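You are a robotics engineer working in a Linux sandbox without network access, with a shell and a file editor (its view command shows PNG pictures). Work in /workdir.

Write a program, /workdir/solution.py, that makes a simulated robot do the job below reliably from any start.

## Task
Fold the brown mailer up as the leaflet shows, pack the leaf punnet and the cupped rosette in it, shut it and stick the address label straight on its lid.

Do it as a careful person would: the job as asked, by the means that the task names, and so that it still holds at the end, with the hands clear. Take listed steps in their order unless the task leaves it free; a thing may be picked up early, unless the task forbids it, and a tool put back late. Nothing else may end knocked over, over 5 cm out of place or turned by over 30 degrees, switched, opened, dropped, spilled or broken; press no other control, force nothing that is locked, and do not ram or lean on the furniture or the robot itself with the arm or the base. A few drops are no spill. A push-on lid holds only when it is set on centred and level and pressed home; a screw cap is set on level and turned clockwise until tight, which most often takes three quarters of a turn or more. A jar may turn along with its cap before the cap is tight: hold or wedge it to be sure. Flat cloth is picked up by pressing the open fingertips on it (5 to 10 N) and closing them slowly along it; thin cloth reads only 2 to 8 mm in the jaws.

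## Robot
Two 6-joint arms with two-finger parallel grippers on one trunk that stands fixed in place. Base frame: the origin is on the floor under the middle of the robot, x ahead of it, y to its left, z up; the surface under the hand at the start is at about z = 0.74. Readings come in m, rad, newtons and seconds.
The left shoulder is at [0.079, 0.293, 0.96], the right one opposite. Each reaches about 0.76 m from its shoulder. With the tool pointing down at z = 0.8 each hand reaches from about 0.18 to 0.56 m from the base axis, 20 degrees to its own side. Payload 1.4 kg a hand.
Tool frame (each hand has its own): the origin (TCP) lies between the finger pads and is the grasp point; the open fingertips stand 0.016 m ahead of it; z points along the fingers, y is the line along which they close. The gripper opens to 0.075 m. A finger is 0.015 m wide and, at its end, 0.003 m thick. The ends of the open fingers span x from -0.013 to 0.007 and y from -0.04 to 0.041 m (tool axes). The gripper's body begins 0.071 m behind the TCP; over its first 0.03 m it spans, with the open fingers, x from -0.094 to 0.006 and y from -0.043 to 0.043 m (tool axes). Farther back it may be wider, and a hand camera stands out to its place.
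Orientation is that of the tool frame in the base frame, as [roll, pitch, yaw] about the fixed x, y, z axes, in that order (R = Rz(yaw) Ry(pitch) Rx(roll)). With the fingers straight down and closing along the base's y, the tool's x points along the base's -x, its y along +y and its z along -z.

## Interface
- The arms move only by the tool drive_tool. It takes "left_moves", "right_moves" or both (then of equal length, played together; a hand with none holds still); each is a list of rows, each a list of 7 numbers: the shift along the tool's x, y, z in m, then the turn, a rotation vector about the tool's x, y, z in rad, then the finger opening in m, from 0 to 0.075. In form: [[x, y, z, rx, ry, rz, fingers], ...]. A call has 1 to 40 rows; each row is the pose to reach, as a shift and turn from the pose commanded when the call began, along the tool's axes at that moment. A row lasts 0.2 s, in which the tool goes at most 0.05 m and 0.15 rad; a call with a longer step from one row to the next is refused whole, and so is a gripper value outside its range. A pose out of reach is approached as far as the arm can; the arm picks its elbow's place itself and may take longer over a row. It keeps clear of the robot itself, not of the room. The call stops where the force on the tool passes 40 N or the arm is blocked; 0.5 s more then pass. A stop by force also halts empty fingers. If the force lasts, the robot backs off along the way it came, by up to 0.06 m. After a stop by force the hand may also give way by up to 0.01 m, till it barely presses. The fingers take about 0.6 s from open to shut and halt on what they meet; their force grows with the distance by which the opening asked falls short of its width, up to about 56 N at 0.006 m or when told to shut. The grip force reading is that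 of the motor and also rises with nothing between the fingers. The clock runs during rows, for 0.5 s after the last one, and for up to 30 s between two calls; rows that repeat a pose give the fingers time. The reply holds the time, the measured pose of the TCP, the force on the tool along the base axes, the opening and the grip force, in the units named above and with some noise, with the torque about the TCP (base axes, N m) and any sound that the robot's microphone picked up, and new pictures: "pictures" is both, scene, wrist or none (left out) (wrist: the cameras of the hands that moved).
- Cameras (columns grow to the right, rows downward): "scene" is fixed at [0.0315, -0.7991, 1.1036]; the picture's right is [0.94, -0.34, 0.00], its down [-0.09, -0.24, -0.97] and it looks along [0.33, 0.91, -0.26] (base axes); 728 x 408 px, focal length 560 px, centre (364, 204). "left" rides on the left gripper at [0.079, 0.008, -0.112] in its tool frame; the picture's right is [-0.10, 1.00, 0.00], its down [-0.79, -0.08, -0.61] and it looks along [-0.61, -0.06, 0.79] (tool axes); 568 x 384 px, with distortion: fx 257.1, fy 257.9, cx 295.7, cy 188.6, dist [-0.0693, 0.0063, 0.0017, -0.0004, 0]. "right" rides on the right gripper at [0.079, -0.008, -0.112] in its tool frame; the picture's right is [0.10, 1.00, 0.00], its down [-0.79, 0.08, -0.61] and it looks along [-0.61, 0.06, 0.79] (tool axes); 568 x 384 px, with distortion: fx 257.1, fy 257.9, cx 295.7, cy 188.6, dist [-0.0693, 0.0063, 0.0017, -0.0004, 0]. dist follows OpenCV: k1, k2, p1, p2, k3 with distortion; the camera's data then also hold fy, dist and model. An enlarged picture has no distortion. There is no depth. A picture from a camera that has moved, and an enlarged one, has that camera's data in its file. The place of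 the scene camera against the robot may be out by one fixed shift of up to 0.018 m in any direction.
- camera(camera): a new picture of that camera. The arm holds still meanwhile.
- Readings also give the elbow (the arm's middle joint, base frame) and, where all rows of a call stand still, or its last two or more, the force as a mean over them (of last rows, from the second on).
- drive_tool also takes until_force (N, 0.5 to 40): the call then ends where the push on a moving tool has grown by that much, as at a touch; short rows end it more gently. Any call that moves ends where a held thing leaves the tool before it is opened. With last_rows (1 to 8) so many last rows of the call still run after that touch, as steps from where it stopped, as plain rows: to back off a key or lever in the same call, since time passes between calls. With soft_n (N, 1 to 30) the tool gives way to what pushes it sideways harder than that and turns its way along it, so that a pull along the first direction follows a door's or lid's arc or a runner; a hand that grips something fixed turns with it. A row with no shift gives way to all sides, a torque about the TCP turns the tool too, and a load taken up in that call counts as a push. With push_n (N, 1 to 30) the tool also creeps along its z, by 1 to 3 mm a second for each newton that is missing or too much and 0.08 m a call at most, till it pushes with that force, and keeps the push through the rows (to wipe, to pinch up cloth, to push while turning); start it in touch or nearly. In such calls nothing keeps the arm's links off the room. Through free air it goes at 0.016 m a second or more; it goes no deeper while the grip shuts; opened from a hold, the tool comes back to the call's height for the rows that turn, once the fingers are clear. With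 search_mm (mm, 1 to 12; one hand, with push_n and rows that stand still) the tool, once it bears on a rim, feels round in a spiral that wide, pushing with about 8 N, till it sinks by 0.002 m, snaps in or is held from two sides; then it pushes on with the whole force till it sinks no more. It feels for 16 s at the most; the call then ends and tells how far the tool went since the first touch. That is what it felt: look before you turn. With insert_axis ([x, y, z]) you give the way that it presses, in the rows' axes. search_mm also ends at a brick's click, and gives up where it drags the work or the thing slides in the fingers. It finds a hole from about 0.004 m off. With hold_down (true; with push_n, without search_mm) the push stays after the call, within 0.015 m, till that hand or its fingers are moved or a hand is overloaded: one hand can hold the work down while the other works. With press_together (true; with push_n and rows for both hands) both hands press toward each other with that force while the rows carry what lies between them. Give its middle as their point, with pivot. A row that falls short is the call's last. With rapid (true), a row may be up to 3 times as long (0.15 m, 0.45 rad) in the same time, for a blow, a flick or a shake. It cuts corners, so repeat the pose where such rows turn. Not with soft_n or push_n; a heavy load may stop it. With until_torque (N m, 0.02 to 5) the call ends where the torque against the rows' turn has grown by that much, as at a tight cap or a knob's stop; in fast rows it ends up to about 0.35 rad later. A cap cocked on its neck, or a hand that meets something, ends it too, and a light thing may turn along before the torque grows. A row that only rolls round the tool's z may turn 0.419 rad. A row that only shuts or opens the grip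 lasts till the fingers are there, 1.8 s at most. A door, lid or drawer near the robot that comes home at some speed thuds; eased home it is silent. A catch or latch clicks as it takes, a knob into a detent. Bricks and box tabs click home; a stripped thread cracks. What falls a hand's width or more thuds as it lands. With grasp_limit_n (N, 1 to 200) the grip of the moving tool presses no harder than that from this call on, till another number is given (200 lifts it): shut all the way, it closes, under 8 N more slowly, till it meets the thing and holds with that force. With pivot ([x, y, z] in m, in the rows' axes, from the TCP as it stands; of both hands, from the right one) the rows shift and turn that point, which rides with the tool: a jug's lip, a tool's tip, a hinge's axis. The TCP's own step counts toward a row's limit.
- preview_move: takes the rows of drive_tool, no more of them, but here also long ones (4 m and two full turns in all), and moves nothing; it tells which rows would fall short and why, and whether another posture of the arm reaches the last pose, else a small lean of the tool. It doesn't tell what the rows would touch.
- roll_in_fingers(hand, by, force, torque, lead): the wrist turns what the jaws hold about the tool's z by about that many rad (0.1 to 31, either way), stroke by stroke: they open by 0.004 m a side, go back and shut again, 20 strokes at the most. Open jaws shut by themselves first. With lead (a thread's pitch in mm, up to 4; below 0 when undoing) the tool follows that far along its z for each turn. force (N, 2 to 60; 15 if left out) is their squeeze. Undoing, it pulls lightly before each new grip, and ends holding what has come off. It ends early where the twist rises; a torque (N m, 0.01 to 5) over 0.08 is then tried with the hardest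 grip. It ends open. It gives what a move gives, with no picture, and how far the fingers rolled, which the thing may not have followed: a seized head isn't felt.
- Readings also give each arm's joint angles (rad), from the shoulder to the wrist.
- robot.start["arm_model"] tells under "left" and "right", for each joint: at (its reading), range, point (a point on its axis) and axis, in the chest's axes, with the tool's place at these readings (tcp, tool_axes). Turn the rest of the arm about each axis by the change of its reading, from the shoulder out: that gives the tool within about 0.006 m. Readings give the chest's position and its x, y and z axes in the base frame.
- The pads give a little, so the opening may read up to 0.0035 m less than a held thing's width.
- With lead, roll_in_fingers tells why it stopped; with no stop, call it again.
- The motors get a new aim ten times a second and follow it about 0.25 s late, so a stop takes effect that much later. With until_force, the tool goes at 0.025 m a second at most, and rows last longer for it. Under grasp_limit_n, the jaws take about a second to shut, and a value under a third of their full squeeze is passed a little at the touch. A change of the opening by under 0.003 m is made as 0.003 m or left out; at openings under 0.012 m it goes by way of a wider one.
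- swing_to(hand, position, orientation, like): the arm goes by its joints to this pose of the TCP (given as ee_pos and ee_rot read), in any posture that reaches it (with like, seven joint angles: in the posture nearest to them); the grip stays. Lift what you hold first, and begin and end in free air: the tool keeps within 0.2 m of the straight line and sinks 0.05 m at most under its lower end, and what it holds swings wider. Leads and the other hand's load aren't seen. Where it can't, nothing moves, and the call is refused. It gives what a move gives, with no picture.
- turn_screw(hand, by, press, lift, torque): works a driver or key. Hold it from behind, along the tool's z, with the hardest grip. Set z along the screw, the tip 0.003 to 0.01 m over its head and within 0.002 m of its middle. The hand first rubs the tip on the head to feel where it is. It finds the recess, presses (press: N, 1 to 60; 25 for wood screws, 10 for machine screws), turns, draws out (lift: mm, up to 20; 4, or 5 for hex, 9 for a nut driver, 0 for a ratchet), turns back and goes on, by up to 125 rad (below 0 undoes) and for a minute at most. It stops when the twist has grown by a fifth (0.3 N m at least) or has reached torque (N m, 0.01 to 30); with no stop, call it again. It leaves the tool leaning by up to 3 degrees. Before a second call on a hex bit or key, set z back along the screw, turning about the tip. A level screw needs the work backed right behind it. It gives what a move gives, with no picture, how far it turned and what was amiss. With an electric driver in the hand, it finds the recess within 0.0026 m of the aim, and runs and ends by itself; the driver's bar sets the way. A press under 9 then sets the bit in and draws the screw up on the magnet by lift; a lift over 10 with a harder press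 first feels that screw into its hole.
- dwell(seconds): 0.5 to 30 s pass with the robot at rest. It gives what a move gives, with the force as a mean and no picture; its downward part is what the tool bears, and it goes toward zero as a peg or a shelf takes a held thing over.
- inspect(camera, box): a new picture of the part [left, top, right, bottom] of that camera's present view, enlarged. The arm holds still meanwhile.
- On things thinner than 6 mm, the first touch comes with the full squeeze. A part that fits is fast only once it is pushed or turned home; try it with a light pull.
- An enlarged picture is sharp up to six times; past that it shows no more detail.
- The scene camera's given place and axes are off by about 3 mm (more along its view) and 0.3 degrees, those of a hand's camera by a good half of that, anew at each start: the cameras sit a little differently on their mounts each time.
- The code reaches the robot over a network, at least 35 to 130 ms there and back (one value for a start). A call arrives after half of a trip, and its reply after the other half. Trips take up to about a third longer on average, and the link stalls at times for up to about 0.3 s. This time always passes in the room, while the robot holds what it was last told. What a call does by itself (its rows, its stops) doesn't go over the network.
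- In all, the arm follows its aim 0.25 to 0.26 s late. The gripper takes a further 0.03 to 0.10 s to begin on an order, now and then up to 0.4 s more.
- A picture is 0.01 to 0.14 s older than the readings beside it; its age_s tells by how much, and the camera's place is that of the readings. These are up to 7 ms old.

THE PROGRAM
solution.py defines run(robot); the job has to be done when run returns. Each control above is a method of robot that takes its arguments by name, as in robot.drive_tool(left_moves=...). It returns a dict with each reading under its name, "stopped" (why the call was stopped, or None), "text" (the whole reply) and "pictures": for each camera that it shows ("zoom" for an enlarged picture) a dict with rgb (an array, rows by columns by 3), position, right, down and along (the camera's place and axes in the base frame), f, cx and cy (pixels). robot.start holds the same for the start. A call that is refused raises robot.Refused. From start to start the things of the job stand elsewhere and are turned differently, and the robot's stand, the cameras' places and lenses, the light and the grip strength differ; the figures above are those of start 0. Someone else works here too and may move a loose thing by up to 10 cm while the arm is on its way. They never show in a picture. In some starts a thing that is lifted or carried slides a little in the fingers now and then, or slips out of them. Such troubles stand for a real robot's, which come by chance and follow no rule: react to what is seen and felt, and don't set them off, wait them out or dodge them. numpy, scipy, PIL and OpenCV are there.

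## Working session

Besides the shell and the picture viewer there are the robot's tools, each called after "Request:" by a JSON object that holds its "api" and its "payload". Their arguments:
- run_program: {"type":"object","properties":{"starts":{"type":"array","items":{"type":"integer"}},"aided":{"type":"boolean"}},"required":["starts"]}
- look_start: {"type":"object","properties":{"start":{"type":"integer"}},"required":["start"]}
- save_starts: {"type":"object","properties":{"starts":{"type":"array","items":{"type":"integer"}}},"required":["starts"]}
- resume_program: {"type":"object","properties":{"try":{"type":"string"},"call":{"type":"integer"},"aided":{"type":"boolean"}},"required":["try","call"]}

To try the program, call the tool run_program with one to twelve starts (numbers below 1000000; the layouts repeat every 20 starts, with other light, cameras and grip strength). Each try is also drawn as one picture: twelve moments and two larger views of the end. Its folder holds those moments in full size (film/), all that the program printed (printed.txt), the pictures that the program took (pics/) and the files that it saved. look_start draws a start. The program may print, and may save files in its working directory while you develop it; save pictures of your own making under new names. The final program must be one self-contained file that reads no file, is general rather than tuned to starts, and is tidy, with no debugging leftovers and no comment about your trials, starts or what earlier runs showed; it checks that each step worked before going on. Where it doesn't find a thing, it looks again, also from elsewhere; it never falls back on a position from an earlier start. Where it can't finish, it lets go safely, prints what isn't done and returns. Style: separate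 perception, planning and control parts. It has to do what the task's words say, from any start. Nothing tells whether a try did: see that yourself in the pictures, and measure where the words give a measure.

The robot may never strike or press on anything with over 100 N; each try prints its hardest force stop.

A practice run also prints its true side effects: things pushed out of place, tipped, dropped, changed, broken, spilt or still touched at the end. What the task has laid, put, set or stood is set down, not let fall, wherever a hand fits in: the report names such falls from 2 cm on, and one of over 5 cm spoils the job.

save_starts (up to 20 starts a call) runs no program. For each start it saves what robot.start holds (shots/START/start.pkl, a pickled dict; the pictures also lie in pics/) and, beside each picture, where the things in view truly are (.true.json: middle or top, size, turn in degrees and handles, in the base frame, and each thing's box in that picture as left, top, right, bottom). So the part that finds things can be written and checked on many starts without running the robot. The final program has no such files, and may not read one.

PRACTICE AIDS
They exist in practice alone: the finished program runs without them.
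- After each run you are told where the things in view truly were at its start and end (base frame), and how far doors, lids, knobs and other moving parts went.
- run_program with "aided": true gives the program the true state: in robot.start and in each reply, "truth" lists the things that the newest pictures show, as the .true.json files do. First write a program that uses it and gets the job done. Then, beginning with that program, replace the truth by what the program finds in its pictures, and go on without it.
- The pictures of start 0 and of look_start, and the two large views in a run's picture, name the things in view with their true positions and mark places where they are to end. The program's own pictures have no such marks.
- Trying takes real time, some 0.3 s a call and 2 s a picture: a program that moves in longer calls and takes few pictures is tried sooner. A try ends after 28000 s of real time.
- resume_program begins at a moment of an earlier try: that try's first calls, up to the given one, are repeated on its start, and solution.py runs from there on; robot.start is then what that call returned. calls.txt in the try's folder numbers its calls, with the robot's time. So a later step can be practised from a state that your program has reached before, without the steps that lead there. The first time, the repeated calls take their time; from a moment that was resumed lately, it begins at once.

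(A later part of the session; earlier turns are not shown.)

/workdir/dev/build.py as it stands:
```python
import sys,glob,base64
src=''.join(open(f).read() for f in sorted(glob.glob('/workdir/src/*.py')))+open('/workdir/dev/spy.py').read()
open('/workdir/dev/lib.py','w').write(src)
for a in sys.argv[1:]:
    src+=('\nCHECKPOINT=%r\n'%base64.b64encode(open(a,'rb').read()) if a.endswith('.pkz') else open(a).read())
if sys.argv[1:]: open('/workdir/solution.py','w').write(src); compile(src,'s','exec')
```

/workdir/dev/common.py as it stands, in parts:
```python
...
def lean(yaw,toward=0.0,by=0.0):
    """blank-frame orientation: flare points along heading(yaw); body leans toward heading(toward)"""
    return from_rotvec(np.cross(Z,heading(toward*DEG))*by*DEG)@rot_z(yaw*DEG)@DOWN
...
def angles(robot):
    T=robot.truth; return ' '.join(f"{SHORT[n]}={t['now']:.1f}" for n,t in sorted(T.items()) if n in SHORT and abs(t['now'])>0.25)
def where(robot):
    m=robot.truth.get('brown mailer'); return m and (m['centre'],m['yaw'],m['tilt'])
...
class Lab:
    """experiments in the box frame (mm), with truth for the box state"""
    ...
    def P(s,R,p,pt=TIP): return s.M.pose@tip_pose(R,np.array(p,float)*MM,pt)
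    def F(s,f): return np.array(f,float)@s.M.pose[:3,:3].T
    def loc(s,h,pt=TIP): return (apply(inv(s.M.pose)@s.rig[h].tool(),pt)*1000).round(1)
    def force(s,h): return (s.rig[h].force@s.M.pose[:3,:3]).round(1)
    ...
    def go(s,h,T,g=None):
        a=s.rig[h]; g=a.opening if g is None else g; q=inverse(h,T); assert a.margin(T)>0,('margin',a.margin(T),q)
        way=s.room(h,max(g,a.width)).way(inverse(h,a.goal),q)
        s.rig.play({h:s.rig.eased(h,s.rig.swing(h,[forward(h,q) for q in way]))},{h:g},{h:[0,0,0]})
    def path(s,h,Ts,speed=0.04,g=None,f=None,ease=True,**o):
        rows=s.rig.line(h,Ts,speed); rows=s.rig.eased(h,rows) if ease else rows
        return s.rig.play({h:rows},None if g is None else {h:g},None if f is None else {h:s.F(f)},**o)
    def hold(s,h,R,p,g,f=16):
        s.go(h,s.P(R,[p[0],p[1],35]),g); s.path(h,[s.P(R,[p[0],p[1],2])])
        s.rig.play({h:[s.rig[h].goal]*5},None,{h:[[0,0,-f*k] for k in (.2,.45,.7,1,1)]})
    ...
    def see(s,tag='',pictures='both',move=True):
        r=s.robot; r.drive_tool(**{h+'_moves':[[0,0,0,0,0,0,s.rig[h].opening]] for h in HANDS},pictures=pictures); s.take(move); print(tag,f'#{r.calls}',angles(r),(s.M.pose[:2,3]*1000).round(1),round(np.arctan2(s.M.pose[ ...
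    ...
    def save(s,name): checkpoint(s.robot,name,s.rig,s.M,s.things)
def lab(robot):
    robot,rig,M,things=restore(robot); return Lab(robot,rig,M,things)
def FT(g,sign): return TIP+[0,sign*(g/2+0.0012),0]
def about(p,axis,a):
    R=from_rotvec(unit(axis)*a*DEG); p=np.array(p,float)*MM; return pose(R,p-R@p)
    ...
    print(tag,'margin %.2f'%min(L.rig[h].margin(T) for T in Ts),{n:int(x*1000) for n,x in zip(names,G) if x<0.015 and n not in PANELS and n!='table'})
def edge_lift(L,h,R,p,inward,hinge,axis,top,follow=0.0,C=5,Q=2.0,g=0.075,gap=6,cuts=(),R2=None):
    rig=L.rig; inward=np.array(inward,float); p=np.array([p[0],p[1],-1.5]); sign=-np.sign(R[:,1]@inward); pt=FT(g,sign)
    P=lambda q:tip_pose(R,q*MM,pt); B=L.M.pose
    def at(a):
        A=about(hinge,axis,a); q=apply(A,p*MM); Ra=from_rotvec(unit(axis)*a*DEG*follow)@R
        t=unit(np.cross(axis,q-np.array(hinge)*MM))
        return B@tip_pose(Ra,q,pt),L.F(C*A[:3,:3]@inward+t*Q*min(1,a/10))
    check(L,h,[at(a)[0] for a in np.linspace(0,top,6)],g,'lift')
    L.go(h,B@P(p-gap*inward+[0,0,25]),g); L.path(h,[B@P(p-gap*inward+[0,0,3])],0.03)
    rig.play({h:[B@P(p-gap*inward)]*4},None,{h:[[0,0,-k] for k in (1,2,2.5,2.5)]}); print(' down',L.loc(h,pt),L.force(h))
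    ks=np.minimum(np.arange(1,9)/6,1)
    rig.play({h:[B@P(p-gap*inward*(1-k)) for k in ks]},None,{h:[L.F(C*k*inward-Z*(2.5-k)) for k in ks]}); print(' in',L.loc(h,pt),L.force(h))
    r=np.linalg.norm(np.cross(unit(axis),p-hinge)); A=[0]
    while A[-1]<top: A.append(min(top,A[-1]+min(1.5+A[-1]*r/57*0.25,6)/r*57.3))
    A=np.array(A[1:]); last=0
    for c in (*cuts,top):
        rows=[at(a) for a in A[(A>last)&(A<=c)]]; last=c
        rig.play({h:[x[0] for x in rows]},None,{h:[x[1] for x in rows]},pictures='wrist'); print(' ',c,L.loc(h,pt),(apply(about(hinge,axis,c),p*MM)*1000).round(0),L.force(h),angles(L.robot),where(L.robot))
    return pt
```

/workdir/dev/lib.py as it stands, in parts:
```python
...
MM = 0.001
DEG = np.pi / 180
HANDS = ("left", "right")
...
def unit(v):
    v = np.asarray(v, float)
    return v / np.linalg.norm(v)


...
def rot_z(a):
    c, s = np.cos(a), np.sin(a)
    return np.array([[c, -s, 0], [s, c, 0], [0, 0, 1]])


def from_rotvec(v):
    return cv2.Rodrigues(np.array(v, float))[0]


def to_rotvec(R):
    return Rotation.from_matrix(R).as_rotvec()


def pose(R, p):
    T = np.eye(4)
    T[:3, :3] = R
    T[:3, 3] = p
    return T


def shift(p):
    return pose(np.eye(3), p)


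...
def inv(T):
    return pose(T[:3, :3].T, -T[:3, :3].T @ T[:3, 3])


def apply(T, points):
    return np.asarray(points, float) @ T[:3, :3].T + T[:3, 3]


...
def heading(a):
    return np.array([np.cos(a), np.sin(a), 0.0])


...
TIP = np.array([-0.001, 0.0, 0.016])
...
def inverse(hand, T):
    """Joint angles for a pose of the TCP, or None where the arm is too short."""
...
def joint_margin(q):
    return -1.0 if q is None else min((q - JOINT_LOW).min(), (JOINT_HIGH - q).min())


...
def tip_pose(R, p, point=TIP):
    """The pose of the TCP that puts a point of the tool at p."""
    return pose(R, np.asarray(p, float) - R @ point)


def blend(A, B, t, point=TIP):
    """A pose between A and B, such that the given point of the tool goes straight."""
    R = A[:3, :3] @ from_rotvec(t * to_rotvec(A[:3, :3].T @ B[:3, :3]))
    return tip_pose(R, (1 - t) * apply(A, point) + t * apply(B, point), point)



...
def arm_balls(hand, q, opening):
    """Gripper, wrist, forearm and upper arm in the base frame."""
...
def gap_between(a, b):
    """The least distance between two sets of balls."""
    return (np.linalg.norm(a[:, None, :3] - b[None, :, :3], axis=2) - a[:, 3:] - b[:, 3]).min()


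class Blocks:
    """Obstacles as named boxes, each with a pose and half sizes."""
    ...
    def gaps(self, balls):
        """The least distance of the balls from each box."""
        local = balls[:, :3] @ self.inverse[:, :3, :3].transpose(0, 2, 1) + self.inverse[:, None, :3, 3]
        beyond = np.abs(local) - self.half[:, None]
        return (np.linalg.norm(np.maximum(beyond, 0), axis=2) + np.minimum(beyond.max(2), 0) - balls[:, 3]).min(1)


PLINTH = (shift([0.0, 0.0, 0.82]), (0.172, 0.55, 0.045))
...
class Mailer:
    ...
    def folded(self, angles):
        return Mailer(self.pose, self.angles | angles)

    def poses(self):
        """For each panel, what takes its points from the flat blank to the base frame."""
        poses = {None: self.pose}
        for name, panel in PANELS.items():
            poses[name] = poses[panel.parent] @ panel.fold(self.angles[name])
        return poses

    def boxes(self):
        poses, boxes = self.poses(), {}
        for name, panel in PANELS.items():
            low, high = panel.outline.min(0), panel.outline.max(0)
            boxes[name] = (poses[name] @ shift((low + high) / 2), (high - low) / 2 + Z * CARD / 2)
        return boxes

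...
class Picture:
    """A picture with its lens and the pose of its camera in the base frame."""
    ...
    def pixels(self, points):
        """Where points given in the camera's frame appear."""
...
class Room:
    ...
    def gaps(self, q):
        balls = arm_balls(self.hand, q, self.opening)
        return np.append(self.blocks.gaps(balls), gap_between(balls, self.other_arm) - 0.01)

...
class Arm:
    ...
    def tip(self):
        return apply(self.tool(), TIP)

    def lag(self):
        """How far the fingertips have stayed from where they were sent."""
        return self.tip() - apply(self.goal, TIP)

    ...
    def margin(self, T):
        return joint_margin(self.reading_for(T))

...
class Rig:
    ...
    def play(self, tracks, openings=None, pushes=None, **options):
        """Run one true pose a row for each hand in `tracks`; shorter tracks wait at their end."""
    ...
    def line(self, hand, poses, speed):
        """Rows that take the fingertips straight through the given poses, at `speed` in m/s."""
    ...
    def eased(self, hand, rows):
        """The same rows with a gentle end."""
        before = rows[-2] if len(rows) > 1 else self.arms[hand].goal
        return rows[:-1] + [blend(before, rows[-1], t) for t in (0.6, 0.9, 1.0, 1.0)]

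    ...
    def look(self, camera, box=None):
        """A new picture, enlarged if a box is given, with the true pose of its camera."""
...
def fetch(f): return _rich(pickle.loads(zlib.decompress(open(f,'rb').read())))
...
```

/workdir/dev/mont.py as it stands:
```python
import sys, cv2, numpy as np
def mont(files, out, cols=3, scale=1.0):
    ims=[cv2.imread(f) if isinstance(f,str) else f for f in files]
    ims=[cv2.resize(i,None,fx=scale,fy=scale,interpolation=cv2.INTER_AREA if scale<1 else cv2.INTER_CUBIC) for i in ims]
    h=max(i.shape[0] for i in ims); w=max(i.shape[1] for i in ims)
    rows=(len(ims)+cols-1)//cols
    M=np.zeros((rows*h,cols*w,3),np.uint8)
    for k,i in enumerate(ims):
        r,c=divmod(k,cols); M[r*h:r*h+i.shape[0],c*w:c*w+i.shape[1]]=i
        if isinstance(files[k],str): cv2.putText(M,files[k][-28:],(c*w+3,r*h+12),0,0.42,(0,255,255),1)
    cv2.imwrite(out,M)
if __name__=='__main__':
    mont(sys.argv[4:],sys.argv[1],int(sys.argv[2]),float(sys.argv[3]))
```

```bash
cd /workdir; ls runs/019_start1/pics runs/019_start1/film | tr '\n' ' '; python3 dev/mont.py dev/a.png 3 0.8 $(ls runs/019_start1/film/* | sed -n '7p;9p;10p') $(ls runs/019_start1/pics/*right.png | tail -4 | head -3)
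```

```text
runs/019_start1/film: 00_90s.png 01_97s.png 02_97s.png 03_102s.png 04_108s.png 05_111s.png 06_111s.png 07_117s.png 08_123s.png 09_130s.png 10_130s.png 11_130s.png  runs/019_start1/pics: 070_left.json 070_left.png 070_right.json 070_right.png 070_scene.json 070_scene.png 075_left.json 075_left.png 075_right.json 075_right.png 075_scene.json 075_scene.png 081_right.json 081_right.png 082_right.json 082_right.png 084_right.json 084_right.png 087_left.json 087_left.png 087_right.json 087_right.png 087_scene.json 087_scene.png 
```

View /workdir/dev/a.png

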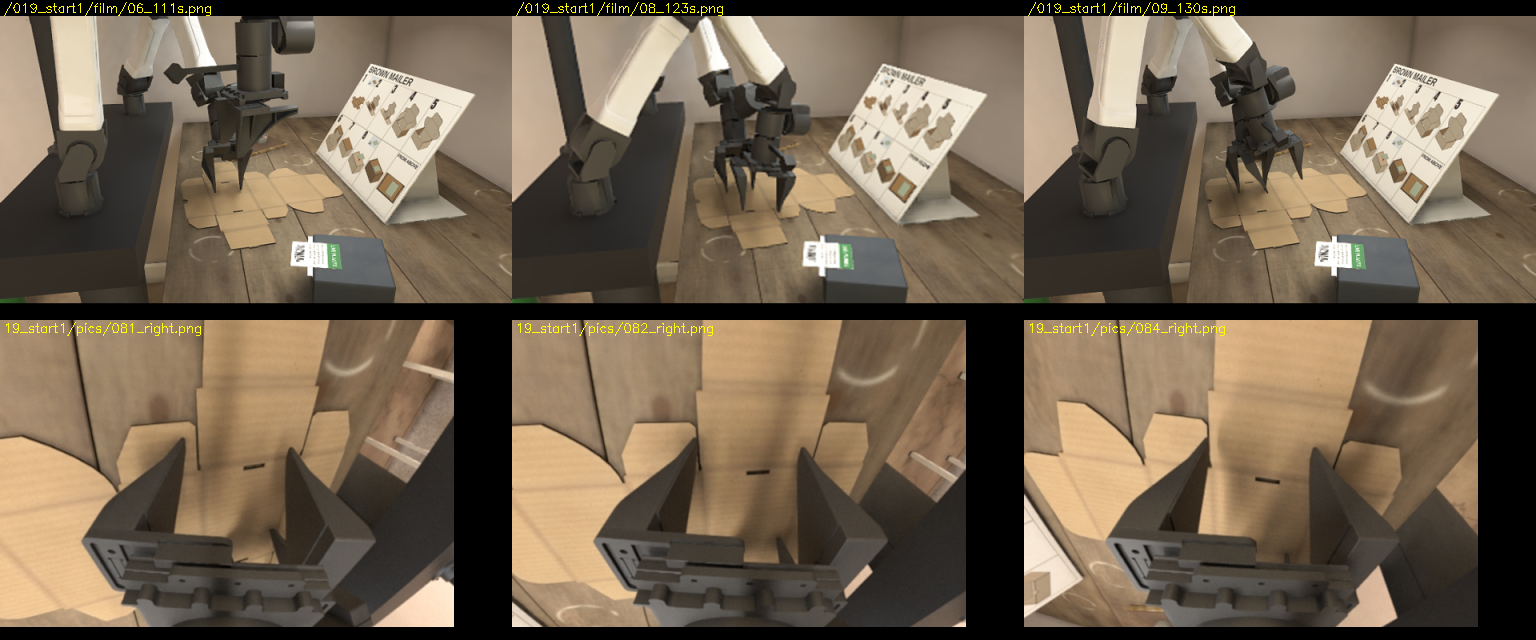

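```bash
cd /workdir; python3 - <<'EOF'
s=open('dev/common.py').read()
i=s.index('def edge_lift')
s=s[:i]+'''
class Stroke:
    """stations: (T, push, mailer) in base frame"""
    def __init__(s,h,g,pt): s.h,s.g,s.pt,s.rows=h,g,pt,[]
    def add(s,T,f,M,cut=False,g=None): s.rows.append((T,np.array(f,float),M,cut,s.g if g is None else g))
    def sample(s,n=8): return [s.rows[int(k)] for k in np.linspace(0,len(s.rows)-1,n)]
    def balls(s): return np.vstack([arm_balls(s.h,inverse(s.h,r[0]),r[4]) for r in s.sample()])
def report(L,S,skip=()):
    out={}; m=9
    for T,f,M,_,g in S.sample(14):
        q=inverse(S.h,T); m=min(m,L.rig[S.h].margin(T))
        if q is None: continue
        b=arm_balls(S.h,q,g); B=Blocks({'plinth':PLINTH}|L.things|M.boxes())
        for n,x in zip(B.names,B.gaps(b)): out[n]=min(out.get(n,1),x)
        far=np.linalg.norm(b[:,:3]-apply(T,S.pt),axis=1)>0.05; out['table']=min(out.get('table',1),(b[far,2]-b[far,3]).min()-0.74)
    print(' stroke margin %.2f'%m,{n:int(x*1000) for n,x in out.items() if x<0.01 and n not in skip})
def find_hold(L,h,strokes,spots,on,verbose=True):
    W=np.vstack([S.balls() for S in strokes]); boxes={'plinth':PLINTH}|L.things; B0=L.M.poses()
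    for j,S in enumerate(strokes):
        for k,r in enumerate(S.sample(9)):
            Q=r[2].poses()
            for n,b in r[2].boxes().items():
                if b[0][2,3]+np.abs(b[0][2,:3])@b[1]>0.75: boxes[f'{n}{j}.{k}']=b
    Bl=Blocks(boxes); best=[]
    for u,v in spots:
        for yaw in range(-90,270,30):
            for toward,by,g in [(yaw,0,0.05),(yaw,15,0.05),(yaw,30,0.05),(yaw+180,20,0.05),(yaw+180,40,0.05),(yaw+180,55,0.05),(yaw,0,0),(yaw,25,0),(yaw+180,25,0),(yaw+180,50,0)]+[(yaw+d,b,0) for d in (90,-90,135,-135) for b in (25,45)]:
                R=lean(yaw,toward,by); T=L.P(R,[u,v,2]); m=L.rig[h].margin(T)
                if m<0.25: continue
                tips=np.array([u,v,0])+np.outer([1,-1],R[:,1]*g*500)
                if not all(on[0]<=t[0]<=on[1] and on[2]<=t[1]<=on[3] for t in tips): continue
                b=arm_balls(h,inverse(h,T),g); far=np.linalg.norm(b[:,:3]-apply(T,TIP),axis=1)>0.06
                g1=Bl.gaps(b).min(); g3=(b[far,2]-b[far,3]).min()-0.74
                if min(g1,g3)<0: continue
                g2=gap_between(b,W)
                best.append((min(g1*2,g2,g3*2,0.04)-by*0.0001+g*0.04,(u,v),yaw,toward,by,g,int(g1*1000),int(g2*1000),round(m,2)))
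    best.sort(key=lambda b:-b[0]); b=best[0]
    if verbose: print(' hold',b[1:])
    return lean(*b[2:5]),b[1],b[5]
def run_stroke(L,S,up=25,start=True):
    rig=L.rig; h=S.h; T0=S.rows[0][0]
    if start: L.go(h,T0@shift([0,0,-up*MM]),S.rows[0][4]); L.path(h,[T0],0.03)
    rows=[]
    for k,r in enumerate(S.rows):
        rows.append(r)
        if r[3] or k==len(S.rows)-1:
            rig.play({h:[x[0] for x in rows]},{h:[x[4] for x in rows]},{h:[x[1] for x in rows]},**({'pictures':'wrist'} if r[3]==2 else {})); rows=[]
            print('  ',L.loc(h,S.pt),(apply(inv(L.M.pose)@r[0],S.pt)*1000).round(0),L.force(h),*((angles(L.robot),where(L.robot)) if r[3]==2 else ()))
def back_off(L,h,d=40,way=None):
    a=L.rig[h]; T=a.goal; E=T@shift([0,0,-d*MM]) if way is None else shift(L.F(way)*MM)@T
    L.rig.play({h:[T]*2+L.rig.line(h,[E],0.04)},None,{h:[a.push*.5,a.push*0]})
def edge_lift(L,h,R,p,inward,hinge,axis,top,name,follow=0.0,C=5,Q=2.0,g=0.075,gap=6,cuts=()):
    inward=np.array(inward,float); p=np.array([p[0],p[1],-1.5]); sign=-np.sign(R[:,1]@inward); pt=FT(g,sign)
    S=Stroke(h,g,pt); P=lambda q:L.P(R,q,pt); M=L.M
    S.add(P(p-gap*inward+[0,0,4]),[0,0,0],M)
    for k,f in enumerate((1,2,2.5,2.5)): S.add(P(p-gap*inward),[0,0,-f],M,k==3)
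    for j,k in enumerate(np.minimum(np.arange(1,9)/6,1)): S.add(P(p-gap*inward*(1-k)),L.F(C*k*inward-Z*(2.5-k)),M,j==7)
    r=np.linalg.norm(np.cross(unit(axis),p-hinge)); a=0; cuts=[*cuts,top]
    while a<top:
        a=min(top,a+min(1.5+a*r/57*0.25,6)/r*57.3); A=about(hinge,axis,a); q=apply(A,p*MM); t=unit(np.cross(axis,q-np.array(hinge)*MM)); cut=a>=cuts[0]
        if cut: cuts.pop(0)
        S.add(L.P(from_rotvec(unit(axis)*a*DEG*follow)@R,q/MM,pt),L.F(C*A[:3,:3]@inward+t*Q*min(1,a/10)),M.folded({name:a*DEG}),2*cut)
    return S
BASE_SPOTS=[(u,v) for u in (-45,-20,0,20,45) for v in (-25,0,25)]; ON_BASE=(-70,70,-40,40)
'''
open('dev/common.py','w').write(s)
EOF
cat > dev/e9.py <<'EOF'
def plan(L):
    S=edge_lift(L,'right',lean(180,90,18),(98,109.5),(0,-1,0),(0,49,0),X,50,'back',0.7,cuts=(12,28)); report(L,S)
    return S,find_hold(L,'left',[S],BASE_SPOTS,ON_BASE)
def run(robot):
    L=lab(robot); robot,rig=L.robot,L.rig
    S,H=plan(L); L.hold('left',*H,14); print(L.loc('left'),L.force('left')); L.see('held'); L.save('held')
    S,_=plan(L); run_stroke(L,S); back_off(L,'right'); L.see('released'); L.save('b1')
EOF
cat > dev/off.py <<'EOF'
# offline: python3 off.py ck e  -> calls plan(L)
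import sys,time; exec(open('lib.py').read()); exec(open('common.py').read())
def load(f):
    calls,(rig,M,things)=fetch(f); return Lab(None,rig,M,things)
if __name__=='__main__':
    exec(open(sys.argv[2]).read()); t=time.time(); plan(load(sys.argv[1])); print('%.1fs'%(time.time()-t))
EOF
python3 dev/build.py runs/018_start1/ck_dragged.pkz dev/common.py dev/e9.py; cd dev; python3 off.py ../runs/018_start1/ck_dragged.pkz e9.py
```

```text
 stroke margin 0.38 {'back': 7, 'right back ear': -3, 'right wing': -3}
 hold ((-45, -25), -60, -195, 45, 0, 20, 65, np.float64(0.55))
2.4s
```

Request:
{"api": "resume_program", "payload": {"try": "018_start1", "call": 52, "aided": true}}

```text
start 1: the program ran to its end; ended at 135 s after 13 calls; force stops 0; side effects: post box is still touched; picture: runs/020_start1/film.png
truly, at the start (base frame, m): brown mailer middle [0.282, -0.097, 0.741], turned -84.0 degrees; leaf punnet middle [0.357, 0.23, 0.76], turned -59.0 degrees; brown mailer inside top [0.286, -0.096, 0.743], turned -84.0 degrees; cupped rosette middle [0.442, 0.282, 0.763], turned -59.0 degrees; address label middle [0.419, -0.427, 0.815], turned -106.0 degrees; brown mailer right back ear middle [0.371, -0.189, 0.741], turned to 0.0 degrees (shut 90.0, open 0.0); brown mailer right outer wall middle [0.294, -0.211, 0.741], turned to -0.0 degrees (shut 90.0, open 0.0); brown mailer left inner wall middle [0.264, 0.086, 0.741], turned to -0.0 degrees (shut 90.0, open 0.0); brown mailer right wall top middle [0.298, -0.246, 0.741], turned to -0.0 degrees (shut 90.0, open 0.0); brown mailer left wall top middle [0.267, 0.052, 0.741], turned to -0.0 degrees (shut 90.0, open 0.0); brown mailer back wall middle [0.363, -0.088, 0.741], turned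 to -0.0 degrees (shut 90.0, open 0.0); brown mailer right inner wall middle [0.301, -0.28, 0.741], turned to -0.0 degrees (shut 90.0, open 0.0); brown mailer right lid wing middle [0.45, -0.175, 0.741], turned to 0.0 degrees (shut 90.0, open 0.0); brown mailer left outer wall middle [0.271, 0.018, 0.741], turned to -0.0 degrees (shut 90.0, open 0.0); brown mailer left back ear middle [0.351, 0.012, 0.741], turned to 0.0 degrees (shut 90.0, open 0.0); brown mailer right front ear middle [0.214, -0.206, 0.741], turned to -0.0 degrees (shut 90.0, open 0.0)
truly, at the end (base frame, m): brown mailer middle [0.307, -0.074, 0.741], turned -91.0 degrees; brown mailer inside top [0.311, -0.075, 0.743], turned -91.0 degrees; address label middle [0.419, -0.427, 0.815], turned -106.0 degrees; brown mailer left outer wall middle [0.31, 0.041, 0.742], turned to 0.0 degrees (shut 90.0, open 0.0); brown mailer left front ear middle [0.231, 0.028, 0.742], turned to 0.0 degrees (shut 90.0, open 0.0); brown mailer front wall middle [0.227, -0.073, 0.742], turned to 0.0 degrees (shut 90.0, open 0.0); brown mailer right back ear middle [0.384, -0.177, 0.742], turned to 0.0 degrees (shut 90.0, open 0.0); brown mailer left wall top middle [0.311, 0.075, 0.742], turned to 0.1 degrees (shut 90.0, open 0.0); brown mailer right outer wall middle [0.305, -0.189, 0.742], turned to 0.0 degrees (shut 90.0, open 0.0); brown mailer left back ear middle [0.389, 0.025, 0.742], turned to 0.1 degrees (shut 90.0, open 0.0); brown mailer back wall middle [0.388, -0.076, 0.742], turned to 0.0 degrees (shut 90.0, open 0.0); brown mailer right wall top middle [0.304, -0.224, 0.742], turned to 0.0 degrees (shut 90.0, open 0.0); brown mailer right lid wing middle [0.464, -0.173, 0.742], turned to 0.0 degrees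 (shut 90.0, open 0.0); brown mailer left inner wall middle [0.311, 0.109, 0.742], turned to 0.0 degrees (shut 90.0, open 0.0); brown mailer right inner wall middle [0.304, -0.258, 0.742], turned to -0.0 degrees (shut 90.0, open 0.0); brown mailer lid middle [0.467, -0.078, 0.742], turned to 0.0 degrees (shut 90.0, open 0.0)
truly, parts that move: brown mailer right back ear turns from 90 (shut) to 0 (open) degrees: 0 at the start, 0 to 0 on the way, 0 at the end; brown mailer right outer wall turns from 90 (shut) to 0 (open) degrees: -0 at the start, -0 to -0 on the way, 0 at the end; brown mailer left inner wall turns from 90 (shut) to 0 (open) degrees: -0 at the start, -0 to -0 on the way, 0 at the end; brown mailer right wall top turns from 90 (shut) to 0 (open) degrees: -0 at the start, -0 to -0 on the way, 0 at the end; brown mailer left wall top turns from 90 (shut) to 0 (open) degrees: -0 at the start, -0 to 0.1 on the way, 0.1 at the end; brown mailer back wall turns from 90 (shut) to 0 (open) degrees: -0 at the start, -0 to -0 on the way, 0 at the end; brown mailer right inner wall turns from 90 (shut) to 0 (open) degrees: -0 at the start, -0 to -0 on the way, -0 at the end; brown mailer right lid wing turns from 90 (shut) to 0 (open) degrees: 0 at the start, 0 to 0 on the way, 0 at the end
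 stroke margin 0.38 {'back': 7, 'right back ear': -3, 'right wing': -3}
 hold ((-45, -25), -60, -195, 45, 0, 20, 65, np.float64(0.55))
[-45.2 -26.4   6.4] [ 2.1  0.2 12.1]
held #56  [319.6 -71.5] -83.4 0
checkpoint held call 56
 stroke margin 0.38 {'back': 7, 'right back ear': -3, 'right wing': -3}
 hold ((-45, -25), -60, -195, 45, 0, 20, 65, np.float64(0.55))
   [ 96.1 116.6   2.8] [ 98. 116.  -1.] [-0.1  0.1  4.9]
   [ 97.1 101.2  -0. ] [ 98. 110.  -1.] [-0.   3.3  0.6]
   [109.8  56.9   6.9] [ 98. 108.  15.] [-0.1  2.7  0.2]  ([0.307, -0.074, 0.741], -91.0, 0)
   [109.6  47.3  14.4] [ 98. 101.  32.] [-0.9  2.5 -1.1]  ([0.307, -0.074, 0.741], -91.0, 0)
   [110.9  42.8  19. ] [98. 89. 45.] [-1.   1.4 -1.4]  ([0.307, -0.074, 0.741], -91.0, 0)
released #65  [307.3 -74.4] -91.3 0
checkpoint b1 call 65
```

```bash
cd /workdir/dev; cat > t1.py <<'EOF'
exec(open('off.py').read().split("if __name__")[0])
for xc,yc,yaw in ((.29,0,-90),(.31,0,-90),(.33,0,-90),(.31,-.05,-90),(.31,0,-105),(.31,0,-75),(.32,-.072,-83)):
    B=pose(rot_z(yaw*DEG),[xc,yc,.7415]); out=[]
    for fl in (0,20,40,160,180,200,225,250):
        o=[]
        for by in (0,10,20):
            T=B@tip_pose(lean(fl,70,by),[.095,.198,0]); o.append('%5.2f'%joint_margin(inverse('right',T)))
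        out.append(f'{fl}:'+''.join(o))
    print(xc,yc,yaw,' '.join(out))
EOF
python3 t1.py
```

```text
0.29 0 -90 0: 0.13 0.18 0.08 20: 0.48 0.35-1.00 40: 0.57 0.25-1.00 160: 0.47-1.00-1.00 180: 0.53 0.20-1.00 200: 0.60 0.32-1.00 225: 0.24 0.18 0.09 250:-0.22-0.28-0.35
0.31 0 -90 0: 0.14 0.19-1.00 20: 0.50 0.19-1.00 40: 0.47-1.00-1.00 160: 0.21-1.00-1.00 180: 0.40-1.00-1.00 200: 0.51 0.12-1.00 225: 0.22 0.16-1.00 250:-0.24-0.30-0.37
0.33 0 -90 0: 0.15 0.08-1.00 20: 0.42-1.00-1.00 40: 0.20-1.00-1.00 160:-1.00-1.00-1.00 180: 0.08-1.00-1.00 200: 0.35-1.00-1.00 225: 0.20 0.12-1.00 250:-0.26-0.31-1.00
0.31 -0.05 -90 0: 0.24 0.29-1.00 20: 0.59 0.29-1.00 40: 0.55 0.14-1.00 160: 0.49-1.00-1.00 180: 0.55 0.22-1.00 200: 0.56 0.32-1.00 225: 0.12 0.07 0.00 250:-0.34-0.39-0.46
0.31 0 -105 0:-0.05 0.01 0.08 20: 0.31 0.37 0.33 40: 0.66 0.50 0.26 160: 0.59 0.38 0.02 180: 0.63 0.43 0.17 200: 0.68 0.49 0.25 225: 0.42 0.35 0.27 250:-0.03-0.10-0.18
0.31 0 -75 0: 0.20-1.00-1.00 20:-1.00-1.00-1.00 40:-1.00-1.00-1.00 160:-1.00-1.00-1.00 180:-1.00-1.00-1.00 200: 0.06-1.00-1.00 225: 0.02-1.00-1.00 250:-0.44-1.00-1.00
0.32 -0.072 -83 0: 0.37 0.16-1.00 20: 0.49-1.00-1.00 40: 0.34-1.00-1.00 160: 0.31-1.00-1.00 180: 0.48-1.00-1.00 200: 0.43 0.16-1.00 225:-0.02-0.06-1.00 250:-0.48-0.53-1.00
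```

```bash
cd /workdir; cat >> dev/common.py <<'EOF'
def mix(A,B,t): return A@from_rotvec(np.clip(t,0,1)*to_rotvec(A.T@B))
def drive(L,h,R0,R1,p,inward,hinge,axis,top,name,C=3.5,Q=1.0,g=0.0,gap=7,cuts=(),deep=22,swap=(40,70)):
    """edge drive that slips behind the panel"""
    inward=unit(inward); p=np.array([p[0],p[1],-1.5]); hinge=np.array(hinge,float); pt=TIP
    if g: pt=FT(g,-np.sign(R0[:,1]@inward))
    S=Stroke(h,g,pt); P=lambda q:L.P(R0,q,pt); M=L.M
    S.add(P(p-gap*inward+[0,0,4]),[0,0,0],M)
    for k,f in enumerate((.7,1.4,2,2)): S.add(P(p-gap*inward),[0,0,-f],M,k==3)
    for j,k in enumerate(np.minimum(np.arange(1,9)/6,1)): S.add(P(p-gap*inward*(1-k)),L.F(C*k*inward-Z*(2-k)),M,j==7)
    radial=np.cross(np.cross(unit(axis),p-hinge),unit(axis)); r=np.linalg.norm(radial); a=0; cuts=[*cuts,top]
    while a<top:
        a=min(top,a+min(1.5+a*r/57*0.25,8)/r*57.3); A=about(hinge,axis,a); k=np.clip((a-swap[0])/(swap[1]-swap[0]),0,1)
        q=apply(A,(p-radial/r*deep*k)*MM); t=unit(np.cross(axis,q-hinge*MM)); cut=a>=cuts[0]
        if cut: cuts.pop(0)
        S.add(L.P(mix(R0,R1,(a-10)/(swap[1]-10)),q/MM,pt),L.F(C*(1-k)*A[:3,:3]@inward+t*Q*min(1,a/10)),M.folded({name:a*DEG}),2*cut)
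    return S
EOF
cat > dev/e9.py <<'EOF'
def plan(L):
    S=drive(L,'right',lean(15,105,6),lean(25,60,25),(92,198),heading(250*DEG),(0,49,0),X,100,'back',cuts=(10,25,45,70)); report(L,S)
    return S,find_hold(L,'left',[S],[(u,v) for u in (-20,0,20) for v in (-25,0)],ON_BASE)
def run(robot):
    L=lab(robot); robot,rig=L.robot,L.rig
    S,H=plan(L); L.hold('left',*H,16); print(L.loc('left'),L.force('left')); L.see('held'); L.save('held')
    S,_=plan(L); run_stroke(L,S); L.save('b100')
    run_stroke(L,back(S,50),start=False); back_off(L,'right',way=(30,20,30)); L.see('released'); L.save('b1')
def back(S,to):
    B=Stroke(S.h,S.g,S.pt)
    for r in S.rows[::-2]:
        if r[2].angles['back']>to*DEG: B.add(r[0],[0,0,0],r[2])
    return B
EOF
python3 dev/build.py runs/018_start1/ck_dragged.pkz dev/common.py dev/e9.py; cd dev; python3 off.py ../runs/018_start1/ck_dragged.pkz e9.py
```

```text
 stroke margin -1.00 {'right wing': -6}Traceback (most recent call last):
  File "/workdir/dev/off.py", line 6, in <module>
    exec(open(sys.argv[2]).read()); t=time.time(); plan(load(sys.argv[1])); print('%.1fs'%(time.time()-t))
                                                   ~~~~^^^^^^^^^^^^^^^^^^^
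  File "<string>", line 3, in plan
  File "<string>", line 94, in find_hold
  File "<string>", line 83, in balls
  File "<string>", line 211, in arm_balls
  File "<string>", line 103, in chain
TypeError: 'NoneType' object is not subscriptable
```

```bash
cd /workdir; sed -i 's/lean(15,105,6),lean(25,60,25)/lean(15,105,5),lean(30,0,25)/' dev/e9.py; python3 dev/build.py runs/018_start1/ck_dragged.pkz dev/common.py dev/e9.py; cd dev; python3 off.py ../runs/018_start1/ck_dragged.pkz e9.py
```

```text
 stroke margin 0.16 {'right wing': -9}
 hold ((-20, -25), 0, -135, 25, 0, 28, 41, np.float64(1.12))
0.5s
```

Request:
{"api": "resume_program", "payload": {"try": "018_start1", "call": 52, "aided": true}}

```text
start 1: the program ran to its end; ended at 139 s after 16 calls; force stops 0; side effects: post box is still touched; picture: runs/021_start1/film.png
truly, at the start (base frame, m): brown mailer middle [0.282, -0.097, 0.741], turned -84.0 degrees; leaf punnet middle [0.357, 0.23, 0.76], turned -59.0 degrees; brown mailer inside top [0.286, -0.096, 0.743], turned -84.0 degrees; cupped rosette middle [0.442, 0.282, 0.763], turned -59.0 degrees; address label middle [0.419, -0.427, 0.815], turned -106.0 degrees; brown mailer right back ear middle [0.371, -0.189, 0.741], turned to 0.0 degrees (shut 90.0, open 0.0); brown mailer right outer wall middle [0.294, -0.211, 0.741], turned to -0.0 degrees (shut 90.0, open 0.0); brown mailer left inner wall middle [0.264, 0.086, 0.741], turned to -0.0 degrees (shut 90.0, open 0.0); brown mailer right wall top middle [0.298, -0.246, 0.741], turned to -0.0 degrees (shut 90.0, open 0.0); brown mailer left wall top middle [0.267, 0.052, 0.741], turned to -0.0 degrees (shut 90.0, open 0.0); brown mailer back wall middle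 [0.363, -0.088, 0.741], turned to -0.0 degrees (shut 90.0, open 0.0); brown mailer right inner wall middle [0.301, -0.28, 0.741], turned to -0.0 degrees (shut 90.0, open 0.0); brown mailer right lid wing middle [0.45, -0.175, 0.741], turned to 0.0 degrees (shut 90.0, open 0.0); brown mailer left outer wall middle [0.271, 0.018, 0.741], turned to -0.0 degrees (shut 90.0, open 0.0); brown mailer left back ear middle [0.351, 0.012, 0.741], turned to 0.0 degrees (shut 90.0, open 0.0); brown mailer right front ear middle [0.214, -0.206, 0.741], turned to -0.0 degrees (shut 90.0, open 0.0)
truly, at the end (base frame, m): brown mailer middle [0.32, -0.072, 0.741], turned -83.0 degrees; leaf punnet middle [0.357, 0.231, 0.76], turned -59.0 degrees; brown mailer inside top [0.324, -0.071, 0.743], turned -83.0 degrees; cupped rosette middle [0.443, 0.282, 0.763], turned -59.0 degrees; address label middle [0.419, -0.427, 0.815], turned -106.0 degrees; brown mailer front wall middle [0.24, -0.081, 0.742], turned to 0.0 degrees (shut 90.0, open 0.0); brown mailer left front ear middle [0.229, 0.02, 0.742], turned to 0.0 degrees (shut 90.0, open 0.0); brown mailer left outer wall middle [0.306, 0.043, 0.741], turned to 0.0 degrees (shut 90.0, open 0.0); brown mailer back wall middle [0.4, -0.062, 0.741], turned to -0.0 degrees (shut 90.0, open 0.0); brown mailer left wall top middle [0.302, 0.077, 0.742], turned to 0.1 degrees (shut 90.0, open 0.0); brown mailer left back ear middle [0.386, 0.038, 0.742], turned to 0.0 degrees (shut 90.0, open 0.0); brown mailer right front ear middle [0.253, -0.181, 0.742], turned to 0.0 degrees (shut 90.0, open 0.0); brown mailer right outer wall middle [0.333, -0.186, 0.742], turned to 0.0 degrees (shut 90.0, open 0.0); brown mailer right lid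 wing middle [0.489, -0.147, 0.742], turned to 0.0 degrees (shut 90.0, open 0.0); brown mailer left inner wall middle [0.298, 0.111, 0.742], turned to 0.0 degrees (shut 90.0, open 0.0); brown mailer right back ear middle [0.41, -0.163, 0.742], turned to 0.0 degrees (shut 90.0, open 0.0)
truly, parts that move: brown mailer right back ear turns from 90 (shut) to 0 (open) degrees: 0 at the start, 0 to 0 on the way, 0 at the end; brown mailer right outer wall turns from 90 (shut) to 0 (open) degrees: -0 at the start, -0 to -0 on the way, 0 at the end; brown mailer left inner wall turns from 90 (shut) to 0 (open) degrees: -0 at the start, -0 to -0 on the way, 0 at the end; brown mailer right wall top turns from 90 (shut) to 0 (open) degrees: -0 at the start, -0 to -0 on the way, 0 at the end; brown mailer left wall top turns from 90 (shut) to 0 (open) degrees: -0 at the start, -0 to 0.1 on the way, 0.1 at the end; brown mailer back wall turns from 90 (shut) to 0 (open) degrees: -0 at the start, -0 to -0 on the way, -0 at the end; brown mailer right inner wall turns from 90 (shut) to 0 (open) degrees: -0 at the start, -0 to -0 on the way, -0 at the end; brown mailer right lid wing turns from 90 (shut) to 0 (open) degrees: 0 at the start, 0 to 0 on the way, 0 at the end
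 stroke margin 0.16 {'right wing': -9}
 hold ((-20, -25), 0, -135, 25, 0, 28, 41, np.float64(1.12))
[-20.8 -25.6   5.8] [ 0.8  0.8 13.4]
held #56  [319.7 -71.7] -83.4 0
checkpoint held call 56
 stroke margin 0.16 {'right wing': -9}
 hold ((-20, -25), 0, -135, 25, 0, 28, 41, np.float64(1.12))
   [ 94.3 200.7  -0.7] [ 94. 205.  -1.] [-0.5  1.4  5. ]
   [ 93.4 197.1  -0.7] [ 92. 198.  -1.] [0.6 9.  2.7]
   [ 85.3 161.   19.2] [ 92. 195.  28.] [-1.5  5.8 -1. ]  ([0.32, -0.072, 0.741], -83.0, 0)
   [ 86.5 153.7  54.8] [ 92. 183.  66.] [-0.3  5.1 -0.9]  ([0.32, -0.072, 0.741], -83.0, 0)
   [ 88.4 129.6  91. ] [ 92. 152. 102.] [0.1 4.2 0.4]  ([0.32, -0.072, 0.741], -83.0, 0)
   [ 92.4  80.3 117.2] [ 92.  87. 121.] [-1.3  2.9 -0.1]  ([0.32, -0.072, 0.741], -83.0, 0)
   [ 91.6  20.4 120.9] [ 92.  28. 125.] [-0.7  2.3 -0.4]  ([0.32, -0.072, 0.741], -83.0, 0)
checkpoint b100 call 65
   [ 90.6 138.8 111.3] [ 92. 138. 109.] [ 1.1 -3.5 -0.3]
released #68  [319.6 -71.7] -83.4 0
checkpoint b1 call 68
```

```bash
cd /workdir; cat >> dev/common.py <<'EOF'
DRAG_SPOTS=[(s*u,v) for s in (1,-1) for u,v in ((50,0),(115,0),(180,0),(40,160),(50,-80))]
def flat_pose(x,y,yaw): return pose(rot_z(yaw*DEG),[x,y,.7415])
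def find_drag(L,goal):
    B=L.M.pose; way=[blend(B,goal,t,np.zeros(3)) for t in (0,.5,1)]; Bl=Blocks({'plinth':PLINTH}|L.things); opts={}
    for h in HANDS:
        s=1 if h=='right' else -1; opts[h]=[]
        for u,v in DRAG_SPOTS:
            if u*s<0: continue
            best=None
            for yaw in (-60,-20,20,60,100):
                for toward,by in ((0,0),(180,20),(-90,20),(0,20)):
                    R=lean(s*yaw,s*toward,by); Ts=[tip_pose(R,apply(W,np.array([u,v,2])*MM)) for W in way]
                    m=min(L.rig[h].margin(T) for T in Ts)
                    if m<0.2: continue
                    b=[arm_balls(h,inverse(h,T),0) for T in Ts]; g=Bl.gaps(np.vstack(b)).min()
                    opts[h].append((min(g,0.03)+0.01*min(m,.5)-by*1e-4,(u,v),R,b))
        opts[h]=sorted(opts[h],key=lambda o:-o[0])
        opts[h]=[o for k,o in enumerate(opts[h]) if sum(p[1]==o[1] for p in opts[h][:k])<3]
    best=max(((min(a[0],b[0],min(gap_between(x,y) for x,y in zip(a[3],b[3]))-0.01)+0.03*min(np.hypot(*np.subtract(a[1],b[1]))/230,1),a,b) for a in opts['left'] for b in opts['right']),key=lambda x:x[0])
    print(' drag',round(best[0],3),best[1][1],best[2][1]); return dict(zip(HANDS,(best[1][1:3],best[2][1:3])))
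def drag(L,goal,f=5):
    rig=L.rig; B=L.M.pose; G=find_drag(L,goal); P=lambda h,W,w:tip_pose(G[h][1],apply(W,np.array([*G[h][0],w])*MM))
    for h in HANDS: L.go(h,P(h,B,30),0.0)
    rig.play({h:rig.eased(h,rig.line(h,[P(h,B,3)],0.04)) for h in HANDS})
    rig.play({h:[P(h,B,1.5)]*3 for h in HANDS},None,{h:[[0,0,-f*k] for k in (.4,.8,1)] for h in HANDS})
    d={h:apply(P(h,goal,0),TIP)-apply(P(h,B,0),TIP) for h in HANDS}; n=int(max(np.linalg.norm(x) for x in d.values())/0.008)+3
    rig.play({h:[P(h,blend(B,goal,min(1,k/n),np.zeros(3)),1.5) for k in range(1,n+3)] for h in HANDS},None,{h:-f*Z+0.55*f*unit(d[h]) for h in HANDS})
    print(' lag',[(rig[h].lag()*1000).round(1) for h in HANDS],[rig[h].force for h in HANDS])
    now={h:tip_pose(G[h][1],[*rig[h].tip()[:2],0.743]) for h in HANDS}
    rig.play({h:[now[h]]*3+[shift([0,0,z])@now[h] for z in (.004,.012,.03,.05,.06)] for h in HANDS},None,{h:[[0,0,-f],[0,0,-f/2],[0,0,0]] for h in HANDS})
EOF
cat > dev/e9.py <<'EOF'
def plan(L):
    S=drive(L,'right',lean(10,100,18),lean(10,60,18),(92,195),heading(255*DEG),(0,49,0),X,100,'back',g=0.075,gap=9,cuts=(4,10,25,45,70)); report(L,S)
    return S,find_hold(L,'left',[S],[(u,v) for u in (-20,0,20) for v in (-25,0)],ON_BASE)
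def run(robot):
    L=lab(robot); robot,rig=L.robot,L.rig
    drag(L,flat_pose(.30,-.09,-100)); L.see('dragged')
    S,H=plan(L); L.hold('left',*H,16); print(L.loc('left'),L.force('left')); L.see('held'); L.save('held')
    S,_=plan(L); run_stroke(L,S); L.save('b100')
    run_stroke(L,back(S,50),start=False); back_off(L,'right',way=(30,20,30)); L.see('released'); L.save('b1')
def back(S,to):
    B=Stroke(S.h,S.g,S.pt)
    for r in S.rows[::-2]:
        if r[2].angles['back']>to*DEG: B.add(r[0],[0,0,0],r[2])
    return B
EOF
python3 dev/build.py runs/018_start1/ck_dragged.pkz dev/common.py dev/e9.py; cd dev; cat > t1.py <<'EOF'
exec(open('off.py').read().split("if __name__")[0]); exec(open('e9.py').read())
L=load('../runs/018_start1/ck_dragged.pkz'); G=flat_pose(.30,-.09,-100); find_drag(L,G); L.M.pose=G; plan(L)
EOF
python3 t1.py
```

```text
 drag 0.065 (-50, 0) (180, 0)
 stroke margin 0.30 {'right wing': -6}
 hold ((-20, 0), 0, -135, 45, 0, 18, 73, np.float64(0.76))
```

Request:
{"api": "resume_program", "payload": {"try": "018_start1", "call": 52, "aided": true}}

```text
start 1: the program ran to its end; ended at 159 s after 24 calls; force stops 0; side effects: post box is still touched; picture: runs/022_start1/film.png
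truly, at the start (base frame, m): brown mailer middle [0.282, -0.097, 0.741], turned -84.0 degrees; leaf punnet middle [0.357, 0.23, 0.76], turned -59.0 degrees; brown mailer inside top [0.286, -0.096, 0.743], turned -84.0 degrees; cupped rosette middle [0.442, 0.282, 0.763], turned -59.0 degrees; address label middle [0.419, -0.427, 0.815], turned -106.0 degrees; brown mailer right back ear middle [0.371, -0.189, 0.741], turned to 0.0 degrees (shut 90.0, open 0.0); brown mailer right outer wall middle [0.294, -0.211, 0.741], turned to -0.0 degrees (shut 90.0, open 0.0); brown mailer left inner wall middle [0.264, 0.086, 0.741], turned to -0.0 degrees (shut 90.0, open 0.0); brown mailer right wall top middle [0.298, -0.246, 0.741], turned to -0.0 degrees (shut 90.0, open 0.0); brown mailer left wall top middle [0.267, 0.052, 0.741], turned to -0.0 degrees (shut 90.0, open 0.0); brown mailer back wall middle [0.363, -0.088, 0.741], turned to -0.0 degrees (shut 90.0, open 0.0); brown mailer right inner wall middle [0.301, -0.28, 0.741], turned to -0.0 degrees (shut 90.0, open 0.0); brown mailer right lid wing middle [0.45, -0.175, 0.741], turned to 0.0 degrees (shut 90.0, open 0.0); brown mailer left outer wall middle [0.271, 0.018, 0.741], turned to -0.0 degrees (shut 90.0, open 0.0); brown mailer left back ear middle [0.351, 0.012, 0.741], turned to 0.0 degrees (shut 90.0, open 0.0); brown mailer right front ear middle [0.214, -0.206, 0.741], turned to -0.0 degrees (shut 90.0, open 0.0)
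truly, at the end (base frame, m): brown mailer middle [0.287, -0.086, 0.741], turned -92.0 degrees; leaf punnet middle [0.357, 0.231, 0.76], turned -59.0 degrees; brown mailer inside top [0.291, -0.086, 0.743], turned -92.0 degrees; cupped rosette middle [0.443, 0.282, 0.763], turned -59.0 degrees; address label middle [0.419, -0.427, 0.815], turned -106.0 degrees; brown mailer front wall middle [0.207, -0.082, 0.742], turned to 0.0 degrees (shut 90.0, open 0.0); brown mailer left front ear middle [0.212, 0.019, 0.742], turned to 0.0 degrees (shut 90.0, open 0.0); brown mailer left outer wall middle [0.291, 0.029, 0.742], turned to 0.0 degrees (shut 90.0, open 0.0); brown mailer back wall middle [0.368, -0.089, 0.742], turned to 0.1 degrees (shut 90.0, open 0.0); brown mailer left wall top middle [0.293, 0.064, 0.742], turned to 0.1 degrees (shut 90.0, open 0.0); brown mailer left back ear middle [0.37, 0.013, 0.742], turned to 0.0 degrees (shut 90.0, open 0.0); brown mailer right front ear middle [0.204, -0.184, 0.742], turned to 0.0 degrees (shut 90.0, open 0.0); brown mailer right outer wall middle [0.282, -0.2, 0.742], turned to 0.0 degrees (shut 90.0, open 0.0); brown mailer left inner wall middle [0.294, 0.098, 0.742], turned to 0.0 degrees (shut 90.0, open 0.0); brown mailer right back ear middle [0.362, -0.19, 0.742], turned to 0.0 degrees (shut 90.0, open 0.0); brown mailer right lid wing middle [0.442, -0.187, 0.742], turned to 0.2 degrees (shut 90.0, open 0.0)
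truly, parts that move: brown mailer right back ear turns from 90 (shut) to 0 (open) degrees: 0 at the start, 0 to 0 on the way, 0 at the end; brown mailer right outer wall turns from 90 (shut) to 0 (open) degrees: -0 at the start, -0 to -0 on the way, 0 at the end; brown mailer left inner wall turns from 90 (shut) to 0 (open) degrees: -0 at the start, -0 to -0 on the way, 0 at the end; brown mailer right wall top turns from 90 (shut) to 0 (open) degrees: -0 at the start, -0 to -0 on the way, -0 at the end; brown mailer left wall top turns from 90 (shut) to 0 (open) degrees: -0 at the start, -0 to 0.1 on the way, 0.1 at the end; brown mailer back wall turns from 90 (shut) to 0 (open) degrees: -0 at the start, -0 to 5.8 on the way, 0.1 at the end; brown mailer right inner wall turns from 90 (shut) to 0 (open) degrees: -0 at the start, -0 to -0 on the way, 0 at the end; brown mailer right lid wing turns from 90 (shut) to 0 (open) degrees: 0 at the start, 0 to 0.2 on the way, 0.2 at the end
 drag 0.065 (-50, 0) (180, 0)
 lag [array([  3.2, -13.3,   6.9]), array([-0.3, -2.8,  0.6])] [array([-2.2,  3.6,  1.1]), array([3.6, 2.1, 5.4])]
dragged #59  [287.1 -85.8] -92.2 0
 stroke margin 0.25 {'right wing': -6}
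 hold ((-20, -25), 0, -135, 25, 0, 13, 33, np.float64(1.06))
[-21.4 -24.7   6.2] [ 0.8 -0.2 14.2]
held #63  [287.  -85.8] -92.2 0
checkpoint held call 63
 stroke margin 0.25 {'right wing': -6}
 hold ((-20, -25), 0, -135, 25, 0, 13, 33, np.float64(1.06))
   [ 92.9 205.3  -0.6] [ 94. 204.  -1.] [0.8 0.6 5.3]
   [ 90.8 199.7  -0.6] [ 92. 195.  -1.] [0.3 6.5 2.2]
   [ 89.9 192.4   4.2] [ 92. 195.  11.] [ 0.3  4.3 -1.7] B=1.2 L=0.5 ([0.287, -0.086, 0.741], -92.0, 0)
   [ 88.5 190.6  20.9] [ 92. 192.  28.] [ 0.4  6.1 -1.6] B=5.8 L=4.0 ([0.287, -0.086, 0.741], -92.0, 0)
   [ 89.3 150.   59.4] [ 92. 179.  66.] [-1.6  3.4 -0.6]  ([0.287, -0.086, 0.741], -92.0, 0)
   [ 91.2 127.5  95. ] [ 92. 148. 101.] [-0.3  3.8 -0.5]  ([0.287, -0.086, 0.741], -92.0, 0)
   [ 91.7  80.9 115.7] [ 92.  90. 117.] [-0.4  1.7  0.4]  ([0.287, -0.086, 0.741], -92.0, 0)
   [ 93.4  22.3 120.8] [ 92.  29. 122.] [-0.   1.  -0.6]  ([0.287, -0.086, 0.741], -92.0, 0)
checkpoint b100 call 73
   [ 91.9 133.3 106.4] [ 92. 133. 108.] [ 0.9 -3.1 -0.5]
released #76  [286.9 -85.6] -92.3 0
checkpoint b1 call 76
```

```bash
cd /workdir; cat > dev/e10.py <<'EOF'
def trial(L,tag,R,p,hd,C,Q,top=30,cuts=(4,8,11,14,17,20,24)):
    S=drive(L,'right',R,R,p,heading(hd*DEG),(0,49,0),X,top,'back',C=C,Q=Q,g=0.075,gap=9,cuts=cuts); print(tag); report(L,S)
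    rig=L.rig; h='right'; L.go(h,S.rows[0][0]@shift([0,0,-0.025]),S.g); L.path(h,[S.rows[0][0]],0.03); rows=[]; n=0
    for r in S.rows:
        rows.append(r)
        if r[3]:
            rig.play({h:[x[0] for x in rows]},None,{h:[x[1] for x in rows]}); rows=[]
            if r[3]==2:
                x,y=Picture.pixels(CAM,apply(inv(MOUNT),S.pt)); rig.look(h,[x-48,y-32,x+48,y+32]); t=angles(L.robot)
                print('  ',L.loc(h,S.pt),(apply(inv(L.M.pose)@r[0],S.pt)*1000).round(0),L.force(h),t,L.robot.calls)
                if (L.loc(h,S.pt)-apply(inv(L.M.pose)@r[0],S.pt)*1000)[1]<-18: break
    back_off(L,h,way=(10,15,25)); L.see('end','wrist',False)
def run(robot):
    global CAM,MOUNT
    L=lab(robot); CAM=L.rig.look('right'); MOUNT=CAM.mount
    trial(L,'A',lean(10,100,18),(92,195),255,3.5,1)
    if L.M.angles['back']<0.03: trial(L,'B',lean(10,100,18),(92,195),255,6.5,1)
EOF
python3 dev/build.py runs/022_start1/ck_held.pkz dev/common.py dev/e10.py
```

```text
(no output)
```

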